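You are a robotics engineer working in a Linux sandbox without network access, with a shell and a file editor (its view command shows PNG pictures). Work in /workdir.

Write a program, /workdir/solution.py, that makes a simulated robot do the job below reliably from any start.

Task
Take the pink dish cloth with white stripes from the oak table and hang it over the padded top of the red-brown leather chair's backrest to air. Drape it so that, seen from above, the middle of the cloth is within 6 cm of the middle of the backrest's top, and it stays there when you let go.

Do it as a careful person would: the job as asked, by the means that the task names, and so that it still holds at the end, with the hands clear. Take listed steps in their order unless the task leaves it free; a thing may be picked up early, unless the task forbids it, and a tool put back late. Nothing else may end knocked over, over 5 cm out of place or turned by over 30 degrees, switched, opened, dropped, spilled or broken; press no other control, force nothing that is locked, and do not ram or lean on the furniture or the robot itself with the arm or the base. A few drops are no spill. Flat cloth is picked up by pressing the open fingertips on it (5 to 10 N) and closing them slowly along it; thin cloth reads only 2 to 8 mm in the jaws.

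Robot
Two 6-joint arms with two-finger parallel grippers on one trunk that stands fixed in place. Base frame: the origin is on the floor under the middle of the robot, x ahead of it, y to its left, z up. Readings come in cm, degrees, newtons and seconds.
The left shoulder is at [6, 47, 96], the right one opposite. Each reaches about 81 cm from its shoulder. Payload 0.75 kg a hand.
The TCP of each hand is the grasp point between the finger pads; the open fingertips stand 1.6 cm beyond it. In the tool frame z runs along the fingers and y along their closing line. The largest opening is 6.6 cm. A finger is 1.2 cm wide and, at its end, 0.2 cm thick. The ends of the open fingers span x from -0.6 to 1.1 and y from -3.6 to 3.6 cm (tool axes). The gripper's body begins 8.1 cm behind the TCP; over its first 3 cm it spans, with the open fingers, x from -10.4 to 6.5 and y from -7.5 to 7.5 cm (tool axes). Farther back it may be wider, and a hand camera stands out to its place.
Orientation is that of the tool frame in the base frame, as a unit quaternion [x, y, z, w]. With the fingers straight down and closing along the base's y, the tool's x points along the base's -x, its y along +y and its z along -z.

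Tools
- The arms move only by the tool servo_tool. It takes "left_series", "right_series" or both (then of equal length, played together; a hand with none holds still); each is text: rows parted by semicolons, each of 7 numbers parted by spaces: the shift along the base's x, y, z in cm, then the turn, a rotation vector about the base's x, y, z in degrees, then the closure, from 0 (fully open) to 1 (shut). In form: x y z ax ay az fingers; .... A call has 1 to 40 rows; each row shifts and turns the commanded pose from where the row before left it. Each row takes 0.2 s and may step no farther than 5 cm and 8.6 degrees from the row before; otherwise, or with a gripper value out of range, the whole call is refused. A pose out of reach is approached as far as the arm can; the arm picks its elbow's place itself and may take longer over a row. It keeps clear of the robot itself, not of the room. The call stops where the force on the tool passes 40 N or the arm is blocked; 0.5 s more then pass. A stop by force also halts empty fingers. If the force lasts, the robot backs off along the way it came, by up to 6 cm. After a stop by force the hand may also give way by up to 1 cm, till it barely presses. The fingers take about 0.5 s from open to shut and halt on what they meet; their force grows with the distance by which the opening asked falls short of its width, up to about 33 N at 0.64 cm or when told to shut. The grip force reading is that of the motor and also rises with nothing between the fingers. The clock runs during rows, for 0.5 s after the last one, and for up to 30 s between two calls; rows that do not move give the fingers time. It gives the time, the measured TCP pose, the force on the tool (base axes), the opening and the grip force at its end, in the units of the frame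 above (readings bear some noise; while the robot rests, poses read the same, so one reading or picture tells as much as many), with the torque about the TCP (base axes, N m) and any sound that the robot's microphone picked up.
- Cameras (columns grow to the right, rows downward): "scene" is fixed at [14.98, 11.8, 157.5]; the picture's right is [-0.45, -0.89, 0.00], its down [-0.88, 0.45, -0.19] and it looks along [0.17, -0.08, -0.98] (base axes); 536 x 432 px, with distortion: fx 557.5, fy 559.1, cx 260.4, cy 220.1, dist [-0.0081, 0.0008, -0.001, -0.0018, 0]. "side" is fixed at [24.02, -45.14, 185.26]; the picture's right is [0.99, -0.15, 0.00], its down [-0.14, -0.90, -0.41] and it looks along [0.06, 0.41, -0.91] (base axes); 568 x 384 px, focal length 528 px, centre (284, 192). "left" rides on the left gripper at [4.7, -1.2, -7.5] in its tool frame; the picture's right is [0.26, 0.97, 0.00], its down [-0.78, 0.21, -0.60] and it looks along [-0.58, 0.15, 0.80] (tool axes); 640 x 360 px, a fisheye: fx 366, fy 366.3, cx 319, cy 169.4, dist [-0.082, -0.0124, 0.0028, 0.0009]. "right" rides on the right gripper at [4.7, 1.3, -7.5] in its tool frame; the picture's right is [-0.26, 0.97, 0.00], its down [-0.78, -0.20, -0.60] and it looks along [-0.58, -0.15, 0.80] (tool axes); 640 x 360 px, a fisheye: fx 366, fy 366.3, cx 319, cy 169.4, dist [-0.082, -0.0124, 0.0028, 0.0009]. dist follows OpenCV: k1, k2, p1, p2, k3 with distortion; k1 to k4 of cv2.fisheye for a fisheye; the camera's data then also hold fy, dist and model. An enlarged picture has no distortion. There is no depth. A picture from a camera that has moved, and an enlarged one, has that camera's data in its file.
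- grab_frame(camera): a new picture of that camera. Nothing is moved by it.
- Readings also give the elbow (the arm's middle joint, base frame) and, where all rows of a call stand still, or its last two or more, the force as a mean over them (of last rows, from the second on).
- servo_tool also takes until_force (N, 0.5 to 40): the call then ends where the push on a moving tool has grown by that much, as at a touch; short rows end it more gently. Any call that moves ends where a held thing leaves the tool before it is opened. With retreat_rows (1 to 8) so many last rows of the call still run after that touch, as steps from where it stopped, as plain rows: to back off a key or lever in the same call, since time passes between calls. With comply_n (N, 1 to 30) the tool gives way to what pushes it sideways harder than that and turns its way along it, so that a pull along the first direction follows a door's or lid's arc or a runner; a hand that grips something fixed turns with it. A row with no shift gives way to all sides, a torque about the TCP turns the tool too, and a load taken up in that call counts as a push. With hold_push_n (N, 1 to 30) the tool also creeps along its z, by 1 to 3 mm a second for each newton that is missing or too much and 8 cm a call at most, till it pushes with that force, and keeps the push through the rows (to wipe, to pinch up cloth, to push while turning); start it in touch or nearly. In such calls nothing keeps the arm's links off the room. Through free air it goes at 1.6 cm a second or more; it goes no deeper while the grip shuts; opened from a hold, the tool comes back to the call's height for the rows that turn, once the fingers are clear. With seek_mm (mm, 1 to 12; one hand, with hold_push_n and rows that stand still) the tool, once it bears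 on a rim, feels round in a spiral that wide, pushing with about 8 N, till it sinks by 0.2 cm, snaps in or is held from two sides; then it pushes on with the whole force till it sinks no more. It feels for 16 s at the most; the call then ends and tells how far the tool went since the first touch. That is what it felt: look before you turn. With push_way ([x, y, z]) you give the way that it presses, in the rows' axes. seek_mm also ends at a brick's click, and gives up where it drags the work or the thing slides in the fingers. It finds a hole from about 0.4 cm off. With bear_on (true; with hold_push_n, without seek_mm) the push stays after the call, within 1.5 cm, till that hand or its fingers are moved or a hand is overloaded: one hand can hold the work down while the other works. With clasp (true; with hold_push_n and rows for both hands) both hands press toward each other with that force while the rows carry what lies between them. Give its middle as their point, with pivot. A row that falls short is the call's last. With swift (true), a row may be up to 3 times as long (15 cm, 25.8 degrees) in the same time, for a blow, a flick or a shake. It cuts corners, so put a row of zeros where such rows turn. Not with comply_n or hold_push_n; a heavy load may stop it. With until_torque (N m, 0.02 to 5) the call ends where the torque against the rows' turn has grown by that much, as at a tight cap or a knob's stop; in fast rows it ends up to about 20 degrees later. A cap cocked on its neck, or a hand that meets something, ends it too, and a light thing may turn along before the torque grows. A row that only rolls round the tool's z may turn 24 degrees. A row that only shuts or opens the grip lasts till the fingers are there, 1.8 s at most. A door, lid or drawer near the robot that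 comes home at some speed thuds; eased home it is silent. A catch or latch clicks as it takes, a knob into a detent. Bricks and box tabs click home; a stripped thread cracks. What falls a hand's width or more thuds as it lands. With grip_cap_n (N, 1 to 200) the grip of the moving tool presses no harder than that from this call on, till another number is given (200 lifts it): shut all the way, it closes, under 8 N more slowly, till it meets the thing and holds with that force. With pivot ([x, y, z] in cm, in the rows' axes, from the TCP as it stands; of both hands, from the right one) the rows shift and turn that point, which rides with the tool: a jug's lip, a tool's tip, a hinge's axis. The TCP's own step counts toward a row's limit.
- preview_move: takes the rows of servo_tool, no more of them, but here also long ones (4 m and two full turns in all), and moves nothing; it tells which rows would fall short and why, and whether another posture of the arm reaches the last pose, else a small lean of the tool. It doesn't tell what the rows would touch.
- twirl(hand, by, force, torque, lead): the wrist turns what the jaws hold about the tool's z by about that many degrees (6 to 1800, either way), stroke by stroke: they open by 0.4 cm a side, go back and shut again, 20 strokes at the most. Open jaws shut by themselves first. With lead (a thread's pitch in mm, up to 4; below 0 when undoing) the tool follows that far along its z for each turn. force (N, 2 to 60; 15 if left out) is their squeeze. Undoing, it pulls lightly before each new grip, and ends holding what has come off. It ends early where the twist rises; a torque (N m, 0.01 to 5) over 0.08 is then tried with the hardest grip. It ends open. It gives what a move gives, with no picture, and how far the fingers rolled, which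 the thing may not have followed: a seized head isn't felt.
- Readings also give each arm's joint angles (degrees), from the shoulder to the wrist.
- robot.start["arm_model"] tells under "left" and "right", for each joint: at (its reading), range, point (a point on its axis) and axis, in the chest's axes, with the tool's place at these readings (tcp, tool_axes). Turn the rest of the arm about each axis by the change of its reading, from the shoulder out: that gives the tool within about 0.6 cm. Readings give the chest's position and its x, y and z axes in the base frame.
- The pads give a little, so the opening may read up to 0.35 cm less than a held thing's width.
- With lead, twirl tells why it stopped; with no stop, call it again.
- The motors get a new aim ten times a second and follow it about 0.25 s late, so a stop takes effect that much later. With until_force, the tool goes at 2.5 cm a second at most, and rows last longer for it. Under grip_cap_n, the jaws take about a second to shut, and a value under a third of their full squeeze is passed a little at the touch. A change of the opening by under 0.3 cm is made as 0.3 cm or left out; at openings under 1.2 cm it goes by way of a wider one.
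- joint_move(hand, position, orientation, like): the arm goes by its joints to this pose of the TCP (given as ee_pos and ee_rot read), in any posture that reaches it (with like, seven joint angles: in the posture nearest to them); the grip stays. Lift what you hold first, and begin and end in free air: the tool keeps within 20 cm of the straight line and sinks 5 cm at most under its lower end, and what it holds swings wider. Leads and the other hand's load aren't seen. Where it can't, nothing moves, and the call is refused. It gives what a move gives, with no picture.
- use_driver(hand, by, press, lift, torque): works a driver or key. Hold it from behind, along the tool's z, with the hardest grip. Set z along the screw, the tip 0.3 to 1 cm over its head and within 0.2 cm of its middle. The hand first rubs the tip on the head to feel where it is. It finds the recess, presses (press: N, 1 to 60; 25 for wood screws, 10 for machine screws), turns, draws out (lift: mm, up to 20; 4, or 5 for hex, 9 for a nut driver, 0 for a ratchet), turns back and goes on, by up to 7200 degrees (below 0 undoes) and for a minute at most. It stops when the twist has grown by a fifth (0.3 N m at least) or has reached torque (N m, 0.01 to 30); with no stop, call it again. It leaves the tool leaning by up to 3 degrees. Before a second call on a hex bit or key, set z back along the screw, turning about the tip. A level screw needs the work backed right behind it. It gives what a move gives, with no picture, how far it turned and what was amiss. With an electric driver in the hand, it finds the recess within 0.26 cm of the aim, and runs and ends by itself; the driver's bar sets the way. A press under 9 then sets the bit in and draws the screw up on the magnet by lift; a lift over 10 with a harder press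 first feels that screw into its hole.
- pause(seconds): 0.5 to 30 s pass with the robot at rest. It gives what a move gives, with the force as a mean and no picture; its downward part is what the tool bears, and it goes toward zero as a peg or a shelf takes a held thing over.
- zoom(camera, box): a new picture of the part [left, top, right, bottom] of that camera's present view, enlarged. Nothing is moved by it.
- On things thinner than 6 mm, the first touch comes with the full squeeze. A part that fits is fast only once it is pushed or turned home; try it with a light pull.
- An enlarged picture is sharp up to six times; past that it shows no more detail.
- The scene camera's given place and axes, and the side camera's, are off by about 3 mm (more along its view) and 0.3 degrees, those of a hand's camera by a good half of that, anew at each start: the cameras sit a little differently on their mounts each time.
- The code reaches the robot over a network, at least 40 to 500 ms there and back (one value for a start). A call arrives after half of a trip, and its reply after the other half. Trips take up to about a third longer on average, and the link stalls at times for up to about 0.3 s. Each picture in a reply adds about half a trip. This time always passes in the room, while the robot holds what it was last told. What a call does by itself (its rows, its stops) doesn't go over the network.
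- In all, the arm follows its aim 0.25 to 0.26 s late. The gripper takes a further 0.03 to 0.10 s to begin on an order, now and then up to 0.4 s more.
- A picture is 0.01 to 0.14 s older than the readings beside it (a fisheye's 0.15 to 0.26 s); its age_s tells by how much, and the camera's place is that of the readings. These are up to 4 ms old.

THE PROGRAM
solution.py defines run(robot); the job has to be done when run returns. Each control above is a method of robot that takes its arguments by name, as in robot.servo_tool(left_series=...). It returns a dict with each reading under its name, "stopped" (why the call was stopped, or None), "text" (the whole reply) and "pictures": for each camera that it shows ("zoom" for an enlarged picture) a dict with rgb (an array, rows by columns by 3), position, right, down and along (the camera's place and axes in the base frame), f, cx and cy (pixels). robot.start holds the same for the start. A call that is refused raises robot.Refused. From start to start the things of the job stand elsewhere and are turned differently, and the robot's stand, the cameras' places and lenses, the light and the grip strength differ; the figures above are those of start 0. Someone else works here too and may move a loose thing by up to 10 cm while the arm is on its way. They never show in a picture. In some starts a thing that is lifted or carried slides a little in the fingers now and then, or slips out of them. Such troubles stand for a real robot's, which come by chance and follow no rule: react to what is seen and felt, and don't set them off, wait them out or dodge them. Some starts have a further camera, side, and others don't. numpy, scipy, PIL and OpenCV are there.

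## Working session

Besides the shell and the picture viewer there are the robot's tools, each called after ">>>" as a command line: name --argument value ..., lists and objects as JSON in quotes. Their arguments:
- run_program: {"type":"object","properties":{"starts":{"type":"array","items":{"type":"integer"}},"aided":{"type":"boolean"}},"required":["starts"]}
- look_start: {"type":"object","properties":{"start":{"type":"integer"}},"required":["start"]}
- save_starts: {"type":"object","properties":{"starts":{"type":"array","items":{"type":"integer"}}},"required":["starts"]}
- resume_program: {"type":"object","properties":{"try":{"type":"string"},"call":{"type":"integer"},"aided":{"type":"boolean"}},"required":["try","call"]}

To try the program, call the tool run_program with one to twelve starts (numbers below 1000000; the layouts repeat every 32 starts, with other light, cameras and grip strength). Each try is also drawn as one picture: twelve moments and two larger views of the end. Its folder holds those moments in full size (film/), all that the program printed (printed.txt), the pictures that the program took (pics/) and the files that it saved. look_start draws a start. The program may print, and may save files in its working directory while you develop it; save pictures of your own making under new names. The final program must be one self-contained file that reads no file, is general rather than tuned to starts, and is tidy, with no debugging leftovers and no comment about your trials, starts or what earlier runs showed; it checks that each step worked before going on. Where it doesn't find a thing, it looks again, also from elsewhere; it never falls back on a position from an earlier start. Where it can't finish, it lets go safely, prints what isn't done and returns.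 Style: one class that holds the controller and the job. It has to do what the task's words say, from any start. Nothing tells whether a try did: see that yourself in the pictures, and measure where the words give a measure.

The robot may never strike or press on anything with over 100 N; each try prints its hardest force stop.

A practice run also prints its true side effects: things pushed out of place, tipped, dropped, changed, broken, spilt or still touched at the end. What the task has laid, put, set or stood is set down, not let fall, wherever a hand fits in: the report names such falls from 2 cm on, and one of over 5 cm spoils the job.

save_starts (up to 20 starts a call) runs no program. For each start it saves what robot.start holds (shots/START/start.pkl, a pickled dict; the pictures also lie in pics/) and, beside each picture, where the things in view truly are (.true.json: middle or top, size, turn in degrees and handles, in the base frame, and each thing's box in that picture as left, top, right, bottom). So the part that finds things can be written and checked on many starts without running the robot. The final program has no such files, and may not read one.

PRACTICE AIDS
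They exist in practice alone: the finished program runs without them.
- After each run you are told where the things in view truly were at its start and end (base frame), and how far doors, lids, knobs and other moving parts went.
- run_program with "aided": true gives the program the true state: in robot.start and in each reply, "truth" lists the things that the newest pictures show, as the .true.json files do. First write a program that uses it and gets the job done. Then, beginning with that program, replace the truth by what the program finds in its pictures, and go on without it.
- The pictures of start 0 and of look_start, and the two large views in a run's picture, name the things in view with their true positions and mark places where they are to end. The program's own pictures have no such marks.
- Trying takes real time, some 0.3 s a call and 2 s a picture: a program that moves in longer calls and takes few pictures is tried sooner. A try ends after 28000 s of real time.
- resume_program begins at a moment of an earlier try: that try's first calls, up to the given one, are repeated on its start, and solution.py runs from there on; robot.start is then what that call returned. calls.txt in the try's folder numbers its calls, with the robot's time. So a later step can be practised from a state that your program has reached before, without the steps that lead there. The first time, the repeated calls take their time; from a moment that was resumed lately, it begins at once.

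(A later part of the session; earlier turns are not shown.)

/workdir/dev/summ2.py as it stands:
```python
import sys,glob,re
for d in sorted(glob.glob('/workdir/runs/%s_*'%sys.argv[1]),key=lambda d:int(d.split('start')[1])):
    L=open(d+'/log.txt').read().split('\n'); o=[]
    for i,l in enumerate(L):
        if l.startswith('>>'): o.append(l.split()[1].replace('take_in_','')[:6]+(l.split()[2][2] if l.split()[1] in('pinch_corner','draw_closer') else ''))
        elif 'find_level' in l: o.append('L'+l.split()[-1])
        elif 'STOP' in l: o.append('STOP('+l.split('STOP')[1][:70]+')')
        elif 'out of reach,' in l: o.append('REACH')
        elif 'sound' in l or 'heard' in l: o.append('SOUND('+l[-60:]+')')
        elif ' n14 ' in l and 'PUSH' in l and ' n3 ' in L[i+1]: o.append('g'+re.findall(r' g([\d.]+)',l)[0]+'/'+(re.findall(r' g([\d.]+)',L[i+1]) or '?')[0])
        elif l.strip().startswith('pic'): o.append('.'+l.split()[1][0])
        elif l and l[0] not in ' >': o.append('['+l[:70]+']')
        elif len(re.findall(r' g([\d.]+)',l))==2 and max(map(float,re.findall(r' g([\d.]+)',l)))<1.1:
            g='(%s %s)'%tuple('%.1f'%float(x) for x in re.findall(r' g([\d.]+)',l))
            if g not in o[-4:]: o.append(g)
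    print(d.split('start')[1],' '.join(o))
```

>>> run_program --starts '[64009,64019,64000,64016,322,64004,339,336]'

```text
start 64009: the program ran to its end; ended at 124 s after 58 calls; force stops 0; side effects: none; picture: runs/036_start64009/film.png
truly, at the start (base frame, cm): dish cloth middle [56.9, 26.9, 76.1], its own corners [[72.8, 42.4, 76.1], [42.5, 42.7, 76.1], [41.7, 12.3, 76.1], [71.9, 12.0, 76.1]], 100% lying open; leather chair middle [41.7, 0.0, 38.2], turned 90.0 degrees; paper sheet middle [44.3, -9.1, 76.0], its own corners [[36.0, -24.3, 76.0], [54.0, -23.5, 76.0], [52.7, 6.1, 76.0], [34.7, 5.3, 76.0]], 100% lying open; glue pack middle [56.4, -24.0, 81.7], turned -65.0 degrees; plastic tub middle [57.9, -29.0, 79.8], turned -90.0 degrees; masking tape roll middle [58.7, -30.8, 79.4], turned -90.0 degrees
truly, at the end (base frame, cm): dish cloth middle [27.9, -1.8, 73.2], its own corners [[21.1, 12.5, 67.9], [32.6, 13.9, 65.9], [34.1, -15.1, 64.6], [20.8, -17.6, 71.6]], 43% lying open; leather chair middle [41.8, 0.0, 38.2], turned 90.0 degrees; glue pack middle [56.4, -24.0, 81.7], turned -65.0 degrees; masking tape roll middle [58.7, -30.8, 79.4], turned -90.0 degrees; plastic tub middle [57.9, -29.0, 79.8], turned -90.0 degrees; paper sheet middle [44.7, -8.9, 76.0], its own corners [[36.0, -23.9, 76.0], [54.0, -23.6, 76.0], [53.4, 6.1, 76.5], [35.4, 5.8, 76.0]], 100% lying open
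truly, parts that move: yellow toy truck tipper bed turns from 0 (shut) to 55 (open) degrees: -0 at the start, -0 to -0 on the way, -0 at the end; rear wheels turns from 0 (shut) to 360 (open) degrees: -0 at the start, -0 to -0 on the way, -0 at the end; front wheels turns from 0 (shut) to 360 (open) degrees: -0 at the start, -0 to -0 on the way, -0 at the end
The cloth hangs over the middle of the backrest.

start 64019: the program ran to its end; ended at 124 s after 63 calls; force stops 0; side effects: none; picture: runs/036_start64019/film.png
truly, at the start (base frame, cm): dish cloth middle [56.9, 26.9, 76.1], its own corners [[72.8, 42.4, 76.1], [42.5, 42.7, 76.1], [41.7, 12.3, 76.1], [71.9, 12.0, 76.1]], 100% lying open; leather chair middle [41.7, 0.0, 38.2], turned 90.0 degrees; paper sheet middle [44.3, -9.1, 76.0], its own corners [[36.0, -24.3, 76.0], [54.0, -23.5, 76.0], [52.7, 6.1, 76.0], [34.7, 5.3, 76.0]], 100% lying open; glue pack middle [56.4, -24.0, 81.7], turned -65.0 degrees; plastic tub middle [57.9, -29.0, 79.8], turned -90.0 degrees; masking tape roll middle [58.7, -30.8, 79.4], turned -90.0 degrees
truly, at the end (base frame, cm): dish cloth middle [27.7, 1.7, 73.0], its own corners [[21.2, 17.0, 68.7], [32.9, 17.3, 65.0], [33.3, -12.5, 63.7], [21.7, -13.3, 70.1]], 42% lying open; leather chair middle [41.8, 0.0, 38.2], turned 90.0 degrees; glue pack middle [56.4, -24.0, 81.7], turned -65.0 degrees; masking tape roll middle [58.7, -30.8, 79.4], turned -90.0 degrees; plastic tub middle [57.9, -29.0, 79.8], turned -90.0 degrees; paper sheet middle [44.7, -8.9, 76.1], its own corners [[36.0, -23.9, 76.0], [54.0, -23.5, 76.0], [53.3, 6.1, 76.6], [35.4, 5.8, 76.1]], 100% lying open
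truly, parts that move: rear wheels turns from 0 (shut) to 360 (open) degrees: -0 at the start, -0 to -0 on the way, -0 at the end; yellow toy truck tipper bed turns from 0 (shut) to 55 (open) degrees: -0 at the start, -0 to -0 on the way, -0 at the end; front wheels turns from 0 (shut) to 360 (open) degrees: -0 at the start, -0 to -0 on the way, -0 at the end
The cloth hangs over the middle of the backrest.

start 64000: the program ran to its end; ended at 259 s after 151 calls; force stops 0; side effects: none; picture: runs/036_start64000/film.png
truly, at the start (base frame, cm): dish cloth middle [56.9, 26.9, 76.1], its own corners [[72.8, 42.4, 76.1], [42.5, 42.7, 76.1], [41.7, 12.3, 76.1], [71.9, 12.0, 76.1]], 100% lying open; leather chair middle [41.7, 0.0, 38.2], turned 90.0 degrees; paper sheet middle [44.3, -9.1, 76.0], its own corners [[36.0, -24.3, 76.0], [54.0, -23.5, 76.0], [52.7, 6.1, 76.0], [34.7, 5.3, 76.0]], 100% lying open; glue pack middle [56.4, -24.0, 81.7], turned -65.0 degrees; plastic tub middle [57.9, -29.0, 79.8], turned -90.0 degrees; masking tape roll middle [58.7, -30.8, 79.4], turned -90.0 degrees
truly, at the end (base frame, cm): dish cloth middle [35.6, 3.1, 46.3], its own corners [[43.8, 16.0, 45.1], [33.0, 17.9, 45.1], [34.6, -10.8, 45.1], [40.2, -10.1, 45.1]], 28% lying open; leather chair middle [41.8, 0.0, 38.2], turned 90.0 degrees; glue pack middle [56.4, -24.0, 81.7], turned -65.0 degrees; masking tape roll middle [58.7, -30.8, 79.4], turned -90.0 degrees; plastic tub middle [57.9, -29.0, 79.8], turned -90.0 degrees; paper sheet middle [44.9, -8.7, 76.0], its own corners [[36.0, -23.6, 76.0], [54.0, -23.5, 76.0], [53.8, 6.1, 76.5], [35.9, 6.1, 76.0]], 100% lying open
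truly, parts that move: rear wheels turns from 0 (shut) to 360 (open) degrees: -0 at the start, -0 to -0 on the way, -0 at the end; yellow toy truck tipper bed turns from 0 (shut) to 55 (open) degrees: -0 at the start, -0 to -0 on the way, -0 at the end; front wheels turns from 0 (shut) to 360 (open) degrees: -0 at the start, -0 to -0 on the way, -0 at the end
Setback: the cloth is nowhere to be seen
Setback: the cloth is nowhere to be seen
Setback: the cloth is nowhere to be seen
Setback: the cloth is nowhere to be seen
Setback: the cloth is nowhere to be seen
Setback: the cloth is nowhere to be seen
Not done: the cloth is not hung over the backrest; the cloth is nowhere to be seen

start 64016: the program ran to its end; ended at 323 s after 154 calls; force stops 0; side effects: none; picture: runs/036_start64016/film.png
truly, at the start (base frame, cm): dish cloth middle [56.9, 26.9, 76.1], its own corners [[72.8, 42.4, 76.1], [42.5, 42.7, 76.1], [41.7, 12.3, 76.1], [71.9, 12.1, 76.1]], 100% lying open; leather chair middle [41.7, 0.0, 38.2], turned 90.0 degrees; paper sheet middle [44.3, -9.1, 76.0], its own corners [[36.0, -24.3, 76.0], [54.0, -23.5, 76.0], [52.7, 6.1, 76.0], [34.7, 5.4, 76.0]], 100% lying open; yellow toy truck tipper bed middle [66.4, 5.9, 80.6], turned to -0.0 degrees (shut 0.0, open 55.0); rear wheels middle [66.1, 8.0, 77.7], turned to -0.0 degrees (shut 0.0, open 360.0); glue pack middle [56.4, -24.0, 81.7], turned -65.0 degrees; toy truck middle [66.7, 4.0, 80.4], turned -82.0 degrees; front wheels middle [67.3, -0.5, 77.7], turned to -0.0 degrees (shut 0.0, open 360.0); plastic tub middle [57.9, -29.0, 79.8], turned -90.0 degrees; masking tape roll middle [58.7, -30.8, 79.4], turned -90.0 degrees
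truly, at the end (base frame, cm): dish cloth middle [28.0, 0.0, 72.9], its own corners [[20.9, 15.2, 69.5], [32.5, 15.8, 64.6], [33.2, -14.2, 62.9], [21.3, -15.1, 71.0]], 42% lying open; leather chair middle [41.8, 0.0, 38.2], turned 90.0 degrees; glue pack middle [56.4, -24.0, 81.7], turned -65.0 degrees; masking tape roll middle [58.7, -30.8, 79.4], turned -90.0 degrees; plastic tub middle [57.9, -29.0, 79.8], turned -90.0 degrees; paper sheet middle [45.1, -8.7, 76.0], its own corners [[36.0, -23.5, 76.0], [54.0, -23.6, 76.0], [54.1, 6.1, 76.5], [36.2, 6.2, 76.0]], 100% lying open
truly, parts that move: yellow toy truck tipper bed turns from 0 (shut) to 55 (open) degrees: -0 at the start, -0 to -0 on the way, -0 at the end; rear wheels turns from 0 (shut) to 360 (open) degrees: -0 at the start, -0 to -0 on the way, -0 at the end; front wheels turns from 0 (shut) to 360 (open) degrees: -0 at the start, -0 to -0 on the way, -0 at the end
Setback: the cloth is out of reach
Setback: the cloth is out of reach
Setback: the cloth is out of reach
Setback: the cloth is out of reach
Setback: the cloth is out of reach
The cloth hangs over the middle of the backrest.

start 322: the program ran to its end; ended at 235 s after 93 calls; force stops 2, the hardest at 40 N; side effects: none; picture: runs/036_start322/film.png
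truly, at the start (base frame, cm): dish cloth middle [61.9, 31.9, 76.1], its own corners [[77.8, 47.4, 76.1], [47.5, 47.7, 76.1], [46.7, 17.3, 76.1], [76.9, 17.0, 76.1]], 100% lying open; leather chair middle [46.8, 5.0, 38.2], turned 90.0 degrees; paper sheet middle [49.3, -4.1, 76.0], its own corners [[41.0, -19.3, 76.0], [59.0, -18.5, 76.0], [57.7, 11.1, 76.0], [39.7, 10.3, 76.0]], 100% lying open; glue pack middle [61.4, -19.0, 81.7], turned -65.0 degrees; plastic tub middle [62.9, -24.0, 79.8], turned -90.0 degrees; masking tape roll middle [63.7, -25.8, 79.4], turned -90.0 degrees
truly, at the end (base frame, cm): dish cloth middle [32.2, 4.1, 77.8], its own corners [[34.4, 20.0, 77.6], [29.4, 17.4, 76.6], [33.6, -11.4, 78.1], [26.7, -6.4, 73.3]], 30% lying open; leather chair middle [46.8, 5.0, 38.2], turned 90.0 degrees; masking tape roll middle [63.7, -25.8, 79.4], turned -90.0 degrees; glue pack middle [61.4, -19.0, 81.7], turned -65.0 degrees; plastic tub middle [62.9, -24.0, 79.8], turned -90.0 degrees
Setback: the arm was stopped short
Not fully done: the cloth is on the middle of the backrest, but rumpled rather than spread.

start 64004: the program ran to its end; ended at 174 s after 68 calls; force stops 0; side effects: none; picture: runs/036_start64004/film.png
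truly, at the start (base frame, cm): dish cloth middle [56.9, 31.9, 76.1], its own corners [[72.8, 47.4, 76.1], [42.5, 47.7, 76.1], [41.7, 17.3, 76.1], [71.9, 17.0, 76.1]], 100% lying open; leather chair middle [41.8, 5.0, 38.2], turned 90.0 degrees; paper sheet middle [44.3, -4.1, 76.0], its own corners [[36.0, -19.3, 76.0], [54.0, -18.5, 76.0], [52.7, 11.1, 76.0], [34.7, 10.3, 76.0]], 100% lying open; glue pack middle [56.4, -19.0, 81.7], turned -65.0 degrees; plastic tub middle [57.9, -24.0, 79.8], turned -90.0 degrees; masking tape roll middle [58.7, -25.8, 79.4], turned -90.0 degrees; yellow toy truck tipper bed middle [66.6, 10.9, 80.6], turned to -0.0 degrees (shut 0.0, open 55.0); rear wheels middle [66.3, 12.9, 77.7], turned to -0.0 degrees (shut 0.0, open 360.0); toy truck middle [66.9, 9.0, 80.4], turned -82.0 degrees; front wheels middle [67.5, 4.5, 77.7], turned to -0.0 degrees (shut 0.0, open 360.0)
truly, at the end (base frame, cm): dish cloth middle [28.5, 4.2, 72.5], its own corners [[20.8, 19.6, 70.8], [33.0, 19.9, 63.5], [32.8, -10.1, 61.8], [20.7, -10.4, 72.1]], 43% lying open; leather chair middle [41.8, 5.0, 38.2], turned 90.0 degrees; masking tape roll middle [58.7, -25.8, 79.4], turned -90.0 degrees; glue pack middle [56.4, -19.0, 81.7], turned -65.0 degrees; plastic tub middle [57.9, -24.0, 79.8], turned -90.0 degrees
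truly, parts that move: yellow toy truck tipper bed turns from 0 (shut) to 55 (open) degrees: -0 at the start, -0 to -0 on the way, -0 at the end; rear wheels turns from 0 (shut) to 360 (open) degrees: -0 at the start, -0 to 0.8 on the way, 0.8 at the end; front wheels turns from 0 (shut) to 360 (open) degrees: -0 at the start, -0 to 0.8 on the way, 0.8 at the end
The cloth hangs over the middle of the backrest.

start 339: the program ran to its end; ended at 146 s after 58 calls; force stops 0; side effects: none; picture: runs/036_start339/film.png
truly, at the start (base frame, cm): dish cloth middle [56.9, 26.9, 76.1], its own corners [[72.8, 42.4, 76.1], [42.5, 42.7, 76.1], [41.7, 12.3, 76.1], [71.9, 12.0, 76.1]], 100% lying open; leather chair middle [41.7, 0.0, 38.2], turned 90.0 degrees; paper sheet middle [44.3, -9.1, 76.0], its own corners [[36.0, -24.3, 76.0], [54.0, -23.5, 76.0], [52.7, 6.1, 76.0], [34.7, 5.3, 76.0]], 100% lying open; glue pack middle [56.4, -24.0, 81.7], turned -65.0 degrees; plastic tub middle [57.9, -29.0, 79.8], turned -90.0 degrees; masking tape roll middle [58.7, -30.8, 79.4], turned -90.0 degrees; small speaker middle [72.0, -35.8, 81.5], turned -90.0 degrees; silver tinsel bag middle [79.4, -26.4, 81.7]; cleaner bottle middle [81.1, -15.1, 84.0], turned -80.0 degrees
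truly, at the end (base frame, cm): dish cloth middle [27.6, -1.1, 73.1], its own corners [[21.5, 14.7, 68.9], [32.3, 14.0, 65.0], [33.5, -15.8, 64.7], [21.3, -15.6, 69.1]], 42% lying open; leather chair middle [41.8, 0.0, 38.2], turned 90.0 degrees; glue pack middle [56.4, -24.0, 81.7], turned -65.0 degrees; masking tape roll middle [58.7, -30.8, 79.4], turned -90.0 degrees; plastic tub middle [57.9, -29.0, 79.8], turned -90.0 degrees; paper sheet middle [44.5, -9.0, 76.0], its own corners [[36.0, -24.1, 76.0], [54.0, -23.5, 76.0], [53.0, 6.1, 76.5], [35.1, 5.6, 76.0]], 100% lying open
truly, parts that move: rear wheels turns from 0 (shut) to 360 (open) degrees: -0 at the start, -0 to -0 on the way, -0 at the end; yellow toy truck tipper bed turns from 0 (shut) to 55 (open) degrees: -0 at the start, -0 to -0 on the way, -0 at the end; front wheels turns from 0 (shut) to 360 (open) degrees: -0 at the start, -0 to -0 on the way, -0 at the end
The cloth hangs over the middle of the backrest.

start 336: the program ran to its end; ended at 135 s after 62 calls; force stops 0; side effects: none; picture: runs/036_start336/film.png
truly, at the start (base frame, cm): dish cloth middle [56.9, 26.9, 76.1], its own corners [[72.8, 42.4, 76.1], [42.5, 42.7, 76.1], [41.7, 12.3, 76.1], [71.9, 12.0, 76.1]], 100% lying open; leather chair middle [41.7, 0.0, 38.2], turned 90.0 degrees; paper sheet middle [44.3, -9.1, 76.0], its own corners [[36.0, -24.3, 76.0], [54.0, -23.5, 76.0], [52.7, 6.1, 76.0], [34.7, 5.3, 76.0]], 100% lying open; glue pack middle [56.4, -24.0, 81.7], turned -65.0 degrees; plastic tub middle [57.9, -29.0, 79.8], turned -90.0 degrees; masking tape roll middle [58.7, -30.8, 79.4], turned -90.0 degrees; yellow toy truck tipper bed middle [66.4, 5.9, 80.6], turned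 to -0.0 degrees (shut 0.0, open 55.0); rear wheels middle [66.1, 7.9, 77.7], turned to -0.0 degrees (shut 0.0, open 360.0); toy truck middle [66.7, 4.0, 80.4], turned -82.0 degrees; front wheels middle [67.3, -0.5, 77.7], turned to -0.0 degrees (shut 0.0, open 360.0)
truly, at the end (base frame, cm): dish cloth middle [27.3, 1.8, 73.2], its own corners [[21.2, 16.5, 66.9], [32.6, 17.9, 67.2], [33.9, -11.8, 64.8], [21.6, -13.7, 69.1]], 42% lying open; leather chair middle [41.8, 0.0, 38.2], turned 90.0 degrees; glue pack middle [56.4, -24.0, 81.7], turned -65.0 degrees; masking tape roll middle [58.7, -30.8, 79.4], turned -90.0 degrees; plastic tub middle [57.9, -29.0, 79.8], turned -90.0 degrees; paper sheet middle [44.5, -9.0, 76.0], its own corners [[36.0, -24.1, 76.0], [54.0, -23.5, 76.0], [53.1, 6.1, 76.5], [35.1, 5.6, 76.0]], 100% lying open
truly, parts that move: yellow toy truck tipper bed turns from 0 (shut) to 55 (open) degrees: -0 at the start, -0 to -0 on the way, -0 at the end; rear wheels turns from 0 (shut) to 360 (open) degrees: -0 at the start, -0 to -0 on the way, -0 at the end; front wheels turns from 0 (shut) to 360 (open) degrees: -0 at the start, -0 to -0 on the way, -0 at the end
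The cloth hangs over the middle of the backrest.
```

```bash
cd /workdir && python3 dev/summ2.py 036 | cut -c1-900; echo; head -90 runs/036_start64000/log.txt | cut -c1-260
```

```text
322 survey .s .l both_h .l draw_cl .l pinch_r REACH L-1.52 .r g0.25/0.25 .l pinch_l L0.29 .l g0.19/0.19 drape STOP( stopped in row 21 (right hand): the force on the tool passed its limi) [Setback: the arm was stopped short] put_do REACH STOP( stopped in row 5 (right hand): the force on the tool passed its limit) survey .s .l .l both_h .l draw_cl .l pinch_r pinch_ g0.40/0.40 .l pinch_l pinch_ g0.53/0.53 drape (0.4 0.4) .s survey .s finish survey .s [Not fully done: the cloth is on the middle of the backrest, but rumple]
336 survey .s both_h .l draw_cl .l pinch_r L-0.56 .r g0.00/0.00 g0.00/0.00 g0.24/0.24 .l pinch_l L-0.29 .l g0.20/0.20 drape (0.2 0.2) .s survey .s finish survey .s [The cloth hangs over the middle of the backrest.]
339 survey .s both_h .l draw_cl .l pinch_r REACH L0.18 .r .r g0.27/0.27 .l pinch_l L0.51 .l g0.20/0.20 drape (0.2 0.2) .s survey .s finish survey .s [The cloth hangs over the middle of the backrest.]
64000 survey .s both_h .l draw_cl .l pinch_r REACH L-0.76 .r g0.00/0.00 REACH REACH g0.57/0.57 .l pinch_l L-0.2 .l .l g0.24/0.24 drape (0.2 0.6) .s (0.2 0.2) survey .s finish tuck survey .s tuck survey .s .s .l .l .r [Setback: the cloth is nowhere to be seen] survey .s .s .l .l .r [Setback: the cloth is nowhere to be seen] survey .s .s .l .l .r [Setback: the cloth is nowhere to be seen] survey .s .s .l .l .r [Setback: the cloth is nowhere to be seen] survey .s .s .l .l .r [Setback: the cloth is nowhere to be seen] survey .s .s .l .l .r [Setback: the cloth is nowhere to be seen] [Not done: the cloth is not hung over the backrest; the cloth is nowher]
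64004 survey .s both_h .l draw_cl .l pinch_r REACH L0.14 .r .r g0.20/0.20 .l pinch_l L0.46 .l g0.32/0.32 drape (0.3 0.2) .s survey .s finish tuck survey .s survey .s [The cloth hangs over the middle of the backrest.]
64009 survey .s .s both_h .l draw_cl .l pinch_r REACH L-2.86 .r .r g0.18/0.18 .l pinch_l L-0.02 .l g0.39/0.39 drape (0.2 0.2) .s survey .s finish survey .s [The cloth hangs over the middle of the backrest.]
64016 survey .s both_h .l pinch_r REACH L-1.66 .r [Setback: the cloth is out of reach] survey .s both_h .l pinch_r L0.25 .r [Setback: the cloth is out of reach] survey .s both_h .l pinch_r L-0.26 .r .r [Setback: the cloth is out of reach] survey .s both_h .l pinch_r L-0.89 .r [Setback: the cloth is out of reach] survey .s both_h .l pinch_r L-0.69 .r .r [Setback: the cloth is out of reach] survey .s both_h .l pinch_r L0.78 .r .r g0.18/0.18 .l pinch_l L-0.19 .l .l g0.20/0.20 drape (0.2 0.2) .s survey .s finish tuck survey .s tuck survey .s survey .s [The cloth hangs over the middle of the backrest.]
64019 survey .s both_h .l draw_cl .l pinch_r L0.47 .r .r g0.21/0.21 .l pinch_l L0.33 .l .l g0.19/0.19 drape (0.2 0.2) .s survey .s finish survey .s [The cloth hangs over the middle of the backrest.]

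>> survey []
     t3 n11 l aim[ 28.  42. 100.] tip[ 28.2  41.7 100.5] [-30.0, -0.0, -1.0] r-1.1 z100.48 F[12. -4.  3.] g6.59 r aim[ 28. -42. 100.] tip[ 28.2 -41.9 100.4] [30.0, 0.0, 1.0] r1.0 z100.42 F[10.  3.  2.] g6.59  
     pic scene
   find_backrest = [[25.75, -0.25], [1.0, 0.0]]
   find_table_edge = [0.0, 36.0]
   find_cloth = {'middle': [56.3, 26.69], 'flat': True, 'inward': [1.0, -0.01]}
   survey = {'middle': [56.3, 26.69], 'flat': True, 'inward': [1.0, -0.01]}
>> take_in_both_hands [{'middle': [56.3, 26.69], 'flat': True, 'inward': [1.0, -0.01]}]
   plan_grip = [[46.25, 14.5, 76.0], [-91.0, 0.0, 0.0]]
     t6 n14 l aim[46.3 21.5 82. ] tip[46.3 21.6 82.8] [-90.0, -0.0, -1.0] r-1.4 z82.79 F[ 4. -3.  6.] g6.59  
     pic left
   plan_grip = [[46.35, 14.6, 76.0], [-91.0, 0.0, 0.0]]
   plan_grip = [[46.35, 14.9, 76.0], [58.0, -48.0, 0.0]]
   plan_grip = [[46.35, 14.6, 76.0], [-91.0, 0.0, 0.0]]
>> draw_closer ['left', [[46.35, 14.6, 76.0], [-91.0, 0.0, 0.0]], True]
     t9 n10 l aim[46.4 14.6 76.8] tip[46.4 14.7 77.5] [-90.0, -0.0, -1.0] r-1.3 z77.46 F[ 6. -3.  5.] g6.59  
     t10 n4 l aim[46.4 14.6 74.7] tip[46.3 14.8 76.2] [-90.0, -0.0, -1.0] r-1.2 z76.23 F[ 6. -2.  6.] g6.59 PUSH 
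     t12 n4 l aim[46.4 14.6 74.7] tip[46.5 14.6 76.2] [-90.0, -1.0, -1.0] r-0.8 z76.20 F[ 2. -0. 12.] g6.56 PUSH 
     t14 n6 l aim[44.  13.2 74.7] tip[45.  13.6 76.2] [-90.0, -1.0, 0.0] r0.0 z76.19 F[ 17. -10.  11.] g6.59 PUSH 
     t15 n5 l aim[44.  13.2 81.7] tip[43.2 14.  80. ] [-90.0, 2.0, -3.0] r-3.3 z79.99 F[-3.  3. -9.] g6.59  
     t16 n3 l aim[43.3 21.  82. ] tip[42.8 21.2 81.3] [-90.0, 1.0, -3.0] r-3.0 z81.29 F[ 16. -11.  -4.] g6.59  
     pic left
   plan_grip = [[43.78, 13.78, 76.0], [-91.0, 0.0, 0.0]]
   plan_grip = [[43.78, 13.48, 76.0], [75.0, -41.0, 0.0]]
     t20 n14 l aim[ 28.  42. 100.] tip[ 28.3  41.7 100.7] [-30.0, -0.0, -1.0] r-1.1 z100.72 F[12. -4.  4.] g6.59  
>> pinch_corner ['right', (7777, 2), {'outward': [-1.01, -0.99], 'closing': [1.0, -0.01], 'flat': True}]
   plan_grip = [[43.78, 13.48, 76.0], [75.0, -41.0, 0.0]]
     t24 n18 r aim[41.2  9.4 94. ] tip[41.2  8.9 93.8] [74.0, -40.0, 1.0] r1.1 z93.75 F[-15. -18.  -2.] g6.59  
     t28 n16 r aim[43.8 13.5 76.8] tip[43.4 12.9 76.5] [74.0, -40.0, 2.0] r1.2 z76.49 F[-15. -20.   6.] g6.59  
     t29 n4 r aim[43.8 13.5 74.3] tip[43.6 13.1 75.8] [75.0, -41.0, 1.0] r1.0 z75.82 F[-14. -19.   9.] g6.59 PUSH 
     t31 n4 r aim[43.8 13.5 74.3] tip[43.7 13.3 75.8] [75.0, -41.0, 1.0] r0.8 z75.78 F[-12. -15.  10.] g6.59 PUSH 
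     t32 n6 r aim[43.8 13.5 76. ] tip[43.8 13.5 76. ] [70.0, -42.0, 9.0] r6.5 z75.96 F[4. 3. 7.] g6.59 PUSH  right hand out of reach, approached as far as the arm can: row 4 (row 4: joint 2 at its end (1 is at the shoulder); short by 0.0 cm and 1.0 degrees)
     t34 n6 r aim[43.8 13.5 74.4] tip[43.9 14.  75.9] [80.0, -43.0, -9.0] r-6.4 z75.87 F[12. 13. 12.] g6.59 PUSH 
   find_level = -0.76
     t36 n6 r aim[43.8 13.5 74.1] tip[43.8 13.8 75.6] [79.0, -43.0, -5.0] r-3.8 z75.65 F[-14. -17.  12.] g6.59 PUSH 
     t38 n6 r aim[43.8 13.5 74.2] tip[43.9 13.8 75.7] [78.0, -43.0, -3.0] r-2.6 z75.68 F[-12. -14.  12.] g6.59 PUSH 
     pic right
   plan_grip = [[43.71, 14.52, 76.0], [74.0, -44.0, -0.0]]
     t41 n14 r aim[43.8 13.5 73.9] tip[44.3 13.5 75.4] [72.0, -42.0, 4.0] r3.3 z75.42 F[-12. -19.  12.] g0.00 PUSH 
     t42 n3 r aim[43.8 13.5 73.9] tip[44.3 13.5 75.4] [72.0, -42.0, 4.0] r3.3 z75.42 F[-12. -16.  13.] g0.00  
     t45 n9 r aim[43.8 13.5 74.1] tip[43.4 14.4 75.6] [79.0, -43.0, -3.0] r-2.4 z75.65 F[-5. -5. 12.] g6.53 PUSH 
     t46 n6 r aim[43.8 13.5 74.3] tip[43.4 14.3 75.8] [76.0, -43.0, -0.0] r-0.1 z75.75 F[3. 6. 9.] g6.56 PUSH 
     t48 n14 r aim[44.1 13.8 75.7] tip[44.1 13.8 75.7] [73.0, -43.0, 4.0] r3.0 z75.69 F[-8. -9. 11.] g3.81 PUSH  right hand out of reach, approached as far as the arm can: row 6 (row 6: joint 2 at its end (1 is at the shoulder); short by 0.0 cm and 0.0 degrees
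     t56 n8 r aim[44.3 13.6 75.4] tip[44.3 13.6 75.4] [72.0, -43.0, 5.0] r3.4 z75.41 F[11. 10.  9.] g0.00 PUSH  right hand out of reach, approached as far as the arm can: row 8 (row 8: joint 2 at its end (1 is at the shoulder); short by 0.0 cm and 0.0 degrees)
     t57 n3 r aim[44.3 13.6 75.4] tip[44.3 13.6 75.4] [72.0, -43.0, 5.0] r3.4 z75.41 F[10. 10. 10.] g0.00  
     t60 n9 r aim[44.3 13.6 74.1] tip[43.4 14.3 75.6] [78.0, -43.0, -3.0] r-2.1 z75.63 F[ 4.  8. 12.] g6.51 PUSH 
     t62 n6 r aim[44.3 13.6 74.1] tip[43.4 14.3 75.6] [79.0, -43.0, -6.0] r-4.0 z75.62 F[ 8. 12. 12.] g6.56 PUSH 
     t63 n6 r aim[44.3 13.6 74.2] tip[43.4 14.3 75.7] [79.0, -43.0, -6.0] r-4.5 z75.66 F[ 3.  5. 13.] g6.59 PUSH 
     t67 n14 r aim[44.3 13.6 74. ] tip[44.  13.7 75.5] [76.0, -43.0, -1.0] r-0.5 z75.54 F[11. 12. 10.] g0.57 PUSH 
     t68 n3 r aim[44.3 13.6 74. ] tip[44.  13.7 75.5] [76.0, -43.0, -1.0] r-0.5 z75.54 F[11. 10. 11.] g0.57  
   plan_grip = [[45.74, 39.23, 76.0], [-91.0, 0.0, 0.0]]
     t72 n13 l aim[45.8 46.2 82. ] tip[45.8 46.1 83.2] [-90.0, -1.0, -1.0] r-1.1 z83.18 F[ 5. -2.  6.] g6.59  
     pic left
   plan_grip = [[45.24, 38.43, 76.0], [-91.0, 0.0, 0.0]]
>> pinch_corner ['left', (10054, 2), {'outward': [-0.99, 1.01], 'closing': [1.0, -0.01], 'flat': True}]
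   plan_grip = [[45.24, 38.43, 76.0], [-91.0, 0.0, 0.0]]
     t75 n11 l aim[45.2 38.4 76.8] tip[45.3 38.5 77.9] [-90.0, -1.0, -1.0] r-1.1 z77.87 F[ 4. -1.  5.] g6.59  
     t76 n4 l aim[45.2 38.4 75.1] tip[45.2 38.5 76.6] [-90.0, -1.0, -1.0] r-1.1 z76.56 F[5. 0. 5.] g6.59 PUSH 
     t77 n4 l aim[45.2 38.4 74.7] tip[45.5 38.5 76.2] [-90.0, -1.0, -0.0] r-0.4 z76.17 F[ 1.  1. 15.] g6.56 PUSH 
     t79 n4 l aim[45.2 38.4 74.7] tip[45.5 38.5 76.2] [-90.0, -1.0, -0.0] r-0.4 z76.16 F[ 0. -0. 10.] g6.56 PUSH 
     t81 n6 l aim[45.2 38.4 75. ] tip[45.5 38.5 76.5] [-91.0, -1.0, 6.0] r5.9 z76.46 F[10. -2. 11.] g6.59 PUSH 
     t82 n6 l aim[45.2 38.4 75. ] tip[45.3 38.4 76.5] [-90.0, -1.0, -7.0] r-7.5 z76.52 F[-14.   2.  14.] g6.53 PUSH 
   find_level = -0.2
     t84 n6 l aim[45.2 38.4 74.6] tip[45.4 38.4 76.1] [-90.0, -1.0, 0.0] r0.4 z76.11 F[11. -2. 14.] g6.59 PUSH 
     t86 n6 l aim[45.2 38.4 74.7] tip[45.4 38.4 76.2] [-90.0, -1.0, 2.0] r1.6 z76.20 F[12. -2. 14.] g6.59 PUSH 
     pic left
   plan_grip = [[46.16, 38.1, 76.0], [-91.0, 0.0, 0.0]]
     t88 n5 l aim[45.2 38.4 81.2] tip[44.3 38.7 80.7] [-90.0, -0.0, -1.0] r-1.0 z80.65 F[ -4.   1. -10.] g6.59  
     t89 n5 l aim[46.  38.1 76.8] tip[45.9 38.1 78.1] [-90.0, -1.0, -1.0] r-1.1 z78.14 F[ 4. -1.  5.] g6.59  
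     t91 n4 l aim[46.  38.1 75.4] tip[45.9 38.1 76.9] [-90.0, -1.0, -1.0] r-1.2 z76.88 F[ 3. -1.  5.] g6.59 PUSH 
     t92 n4 l aim[46.  38.1 74.6] tip[46.2 38.  76.1] [-90.0, -1.0, -0.0] r-0.4 z76.15 F[ 1.  0. 13.] g6.56 PUSH 
     t93 n4 l aim[46.  38.1 74.6] tip[46.2 38.  76.1] [-90.0, -1.0, -0.0] r-0.4 z76.14 F[-1. -1. 10.] g6.56 PUSH 
     t95 n6 l aim[46.  38.1 74.6] tip[46.3 38.  76.1] [-90.0, -1.0, 1.0] r0.7 z76.12 F[14. -2. 13.] g6.59 PUSH 
     pic left
   plan_grip = [[46.11, 38.03, 76.0], [-91.0, 0.0, 0.0]]
     t104 n14 l aim[46.  38.1 74.6] tip[46.2 38.1 76.1] [-91.0, -1.0, -4.0] r-3.7 z76.10 F[-1.  1. 12.] g0.24 PUSH 
     t105 n3 l aim[46.  38.1 74.6] tip[46.2 38.1 76.1] [-91.0, -1.0, -4.0] r-3.7 z76.10 F[ 0.  0. 12.] g0.24  
>> drape [True]
     t111 n25 l aim[ 46.1  37.5 106.5] tip[ 46.2  37.4 106.3] [-95.0, -9.0, -3.0] r-2.7 z106.27 F[ -9.   1. -10.] g0.22 r aim[ 44.1  14.3 106.5] tip[ 43.4  14.4 102.4] [69.0, -54.0, 2.0] r1.1 z102.39 F[ 0.  1. -7.] g0.57  
     pic scene
   follow_backrest = [[25.75, -0.25], [1.0, 0.0]]
     t114 n15 l aim[ 41.7  11.4 106.5] tip[ 41.7  11.6 106.9] [-90.0, -9.0, -2.0] r-1.9 z106.94 F[-21.  18. -16.] g0.22 r aim[ 41.8 -11.9 106.5] tip[ 41.3 -11.5 104.8] [90.0, -6.0, 2.0] r2.2 z104.83 F[19. 19.  8.] g0.24  
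     t116 n3 l aim[ 41.7  11.4 104.5] tip[ 42.   11.  103.2] [-89.0, -8.0, -3.0] r-2.9 z103.23 F[ 22. -20.  12.] g0.22  
     t124 n40 l aim[19.4 11.4 91.1] tip[19.3 11.2 91.9] [-90.0, -10.0, -1.0] r-1.0 z91.90 F[ 1. -4.  8.] g0.22 r aim[ 19.4 -11.9  91.1] tip[ 18.7 -12.1  91.6] [90.0, -7.0, 1.0] r0.6 z91.58 F[-0.  2.  6.] g0.24  
     t125 n3 l aim[19.4 11.4 88.5] tip[19.3 11.2 89.3] [-90.0, -10.0, -1.0] r-1.0 z89.35 F[ 1. -3.  6.] g0.22 r aim[ 19.4 -11.9  88.5] tip[ 18.7 -12.2  89. ] [90.0, -7.0, 1.0] r0.6 z88.99 F[0. 2. 6.] g0.24  
     t131 n24 l aim[32.6 11.4 78. ] tip[32.7 11.3 78.8] [-90.0, -9.0, -1.0] r-1.2 z78.77 F[ 3. -4.  5.] g0.22 r aim[ 32.7 -11.9  78. ] tip[ 32.  -12.2  78.4] [90.0, -7.0, 1.0] r0.8 z78.42 F[2. 2. 7.] g0.24  
     t132 n2 l aim[32.6 11.4 77.5] tip[32.7 11.3 77.4] [-90.0, -9.0, -1.0] r-1.2 z77.40 F[ 3. -3.  5.] g0.22 r aim[ 32.7 -11.9  77.5] tip[ 32.1 -12.3  77.2] [90.0, -6.0, 1.0] r1.1 z77.21 F[-8. -9.  4.] g0.24  
     t132 n1 r aim[ 32.7 -11.9  77.5] tip[ 32.7 -11.7  77.4] [90.0, -6.0, 1.0] r1.0 z77.41 F[-10. -10.   2.] g0.24  
     t135 n8 l aim[32.6 11.4 73.3] tip[33.5 11.4 74. ] [-90.0, -10.0, 0.0] r0.1 z73.96 F[ 5.  1. 12.] g0.22 r aim[ 32.7 -11.9  73.3] tip[ 33.2 -11.8  73.7] [90.0, -7.0, 1.0] r0.6 z73.75 F[-3. -5.  8.] g0.24  
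     t136 n3 l aim[32.6 11.4 73.3] tip[33.6 11.4 73.7] [-90.0, -10.0, 0.0] r0.1 z73.74 F[ 9. -2.  9.] g1.19 r aim[ 32.7 -11.9  73.3] tip[ 33.3 -11.8  73.6] [90.0, -7.0, 1.0] r0.9 z73.56 F[-1. -5.  5.] g1.32  
```

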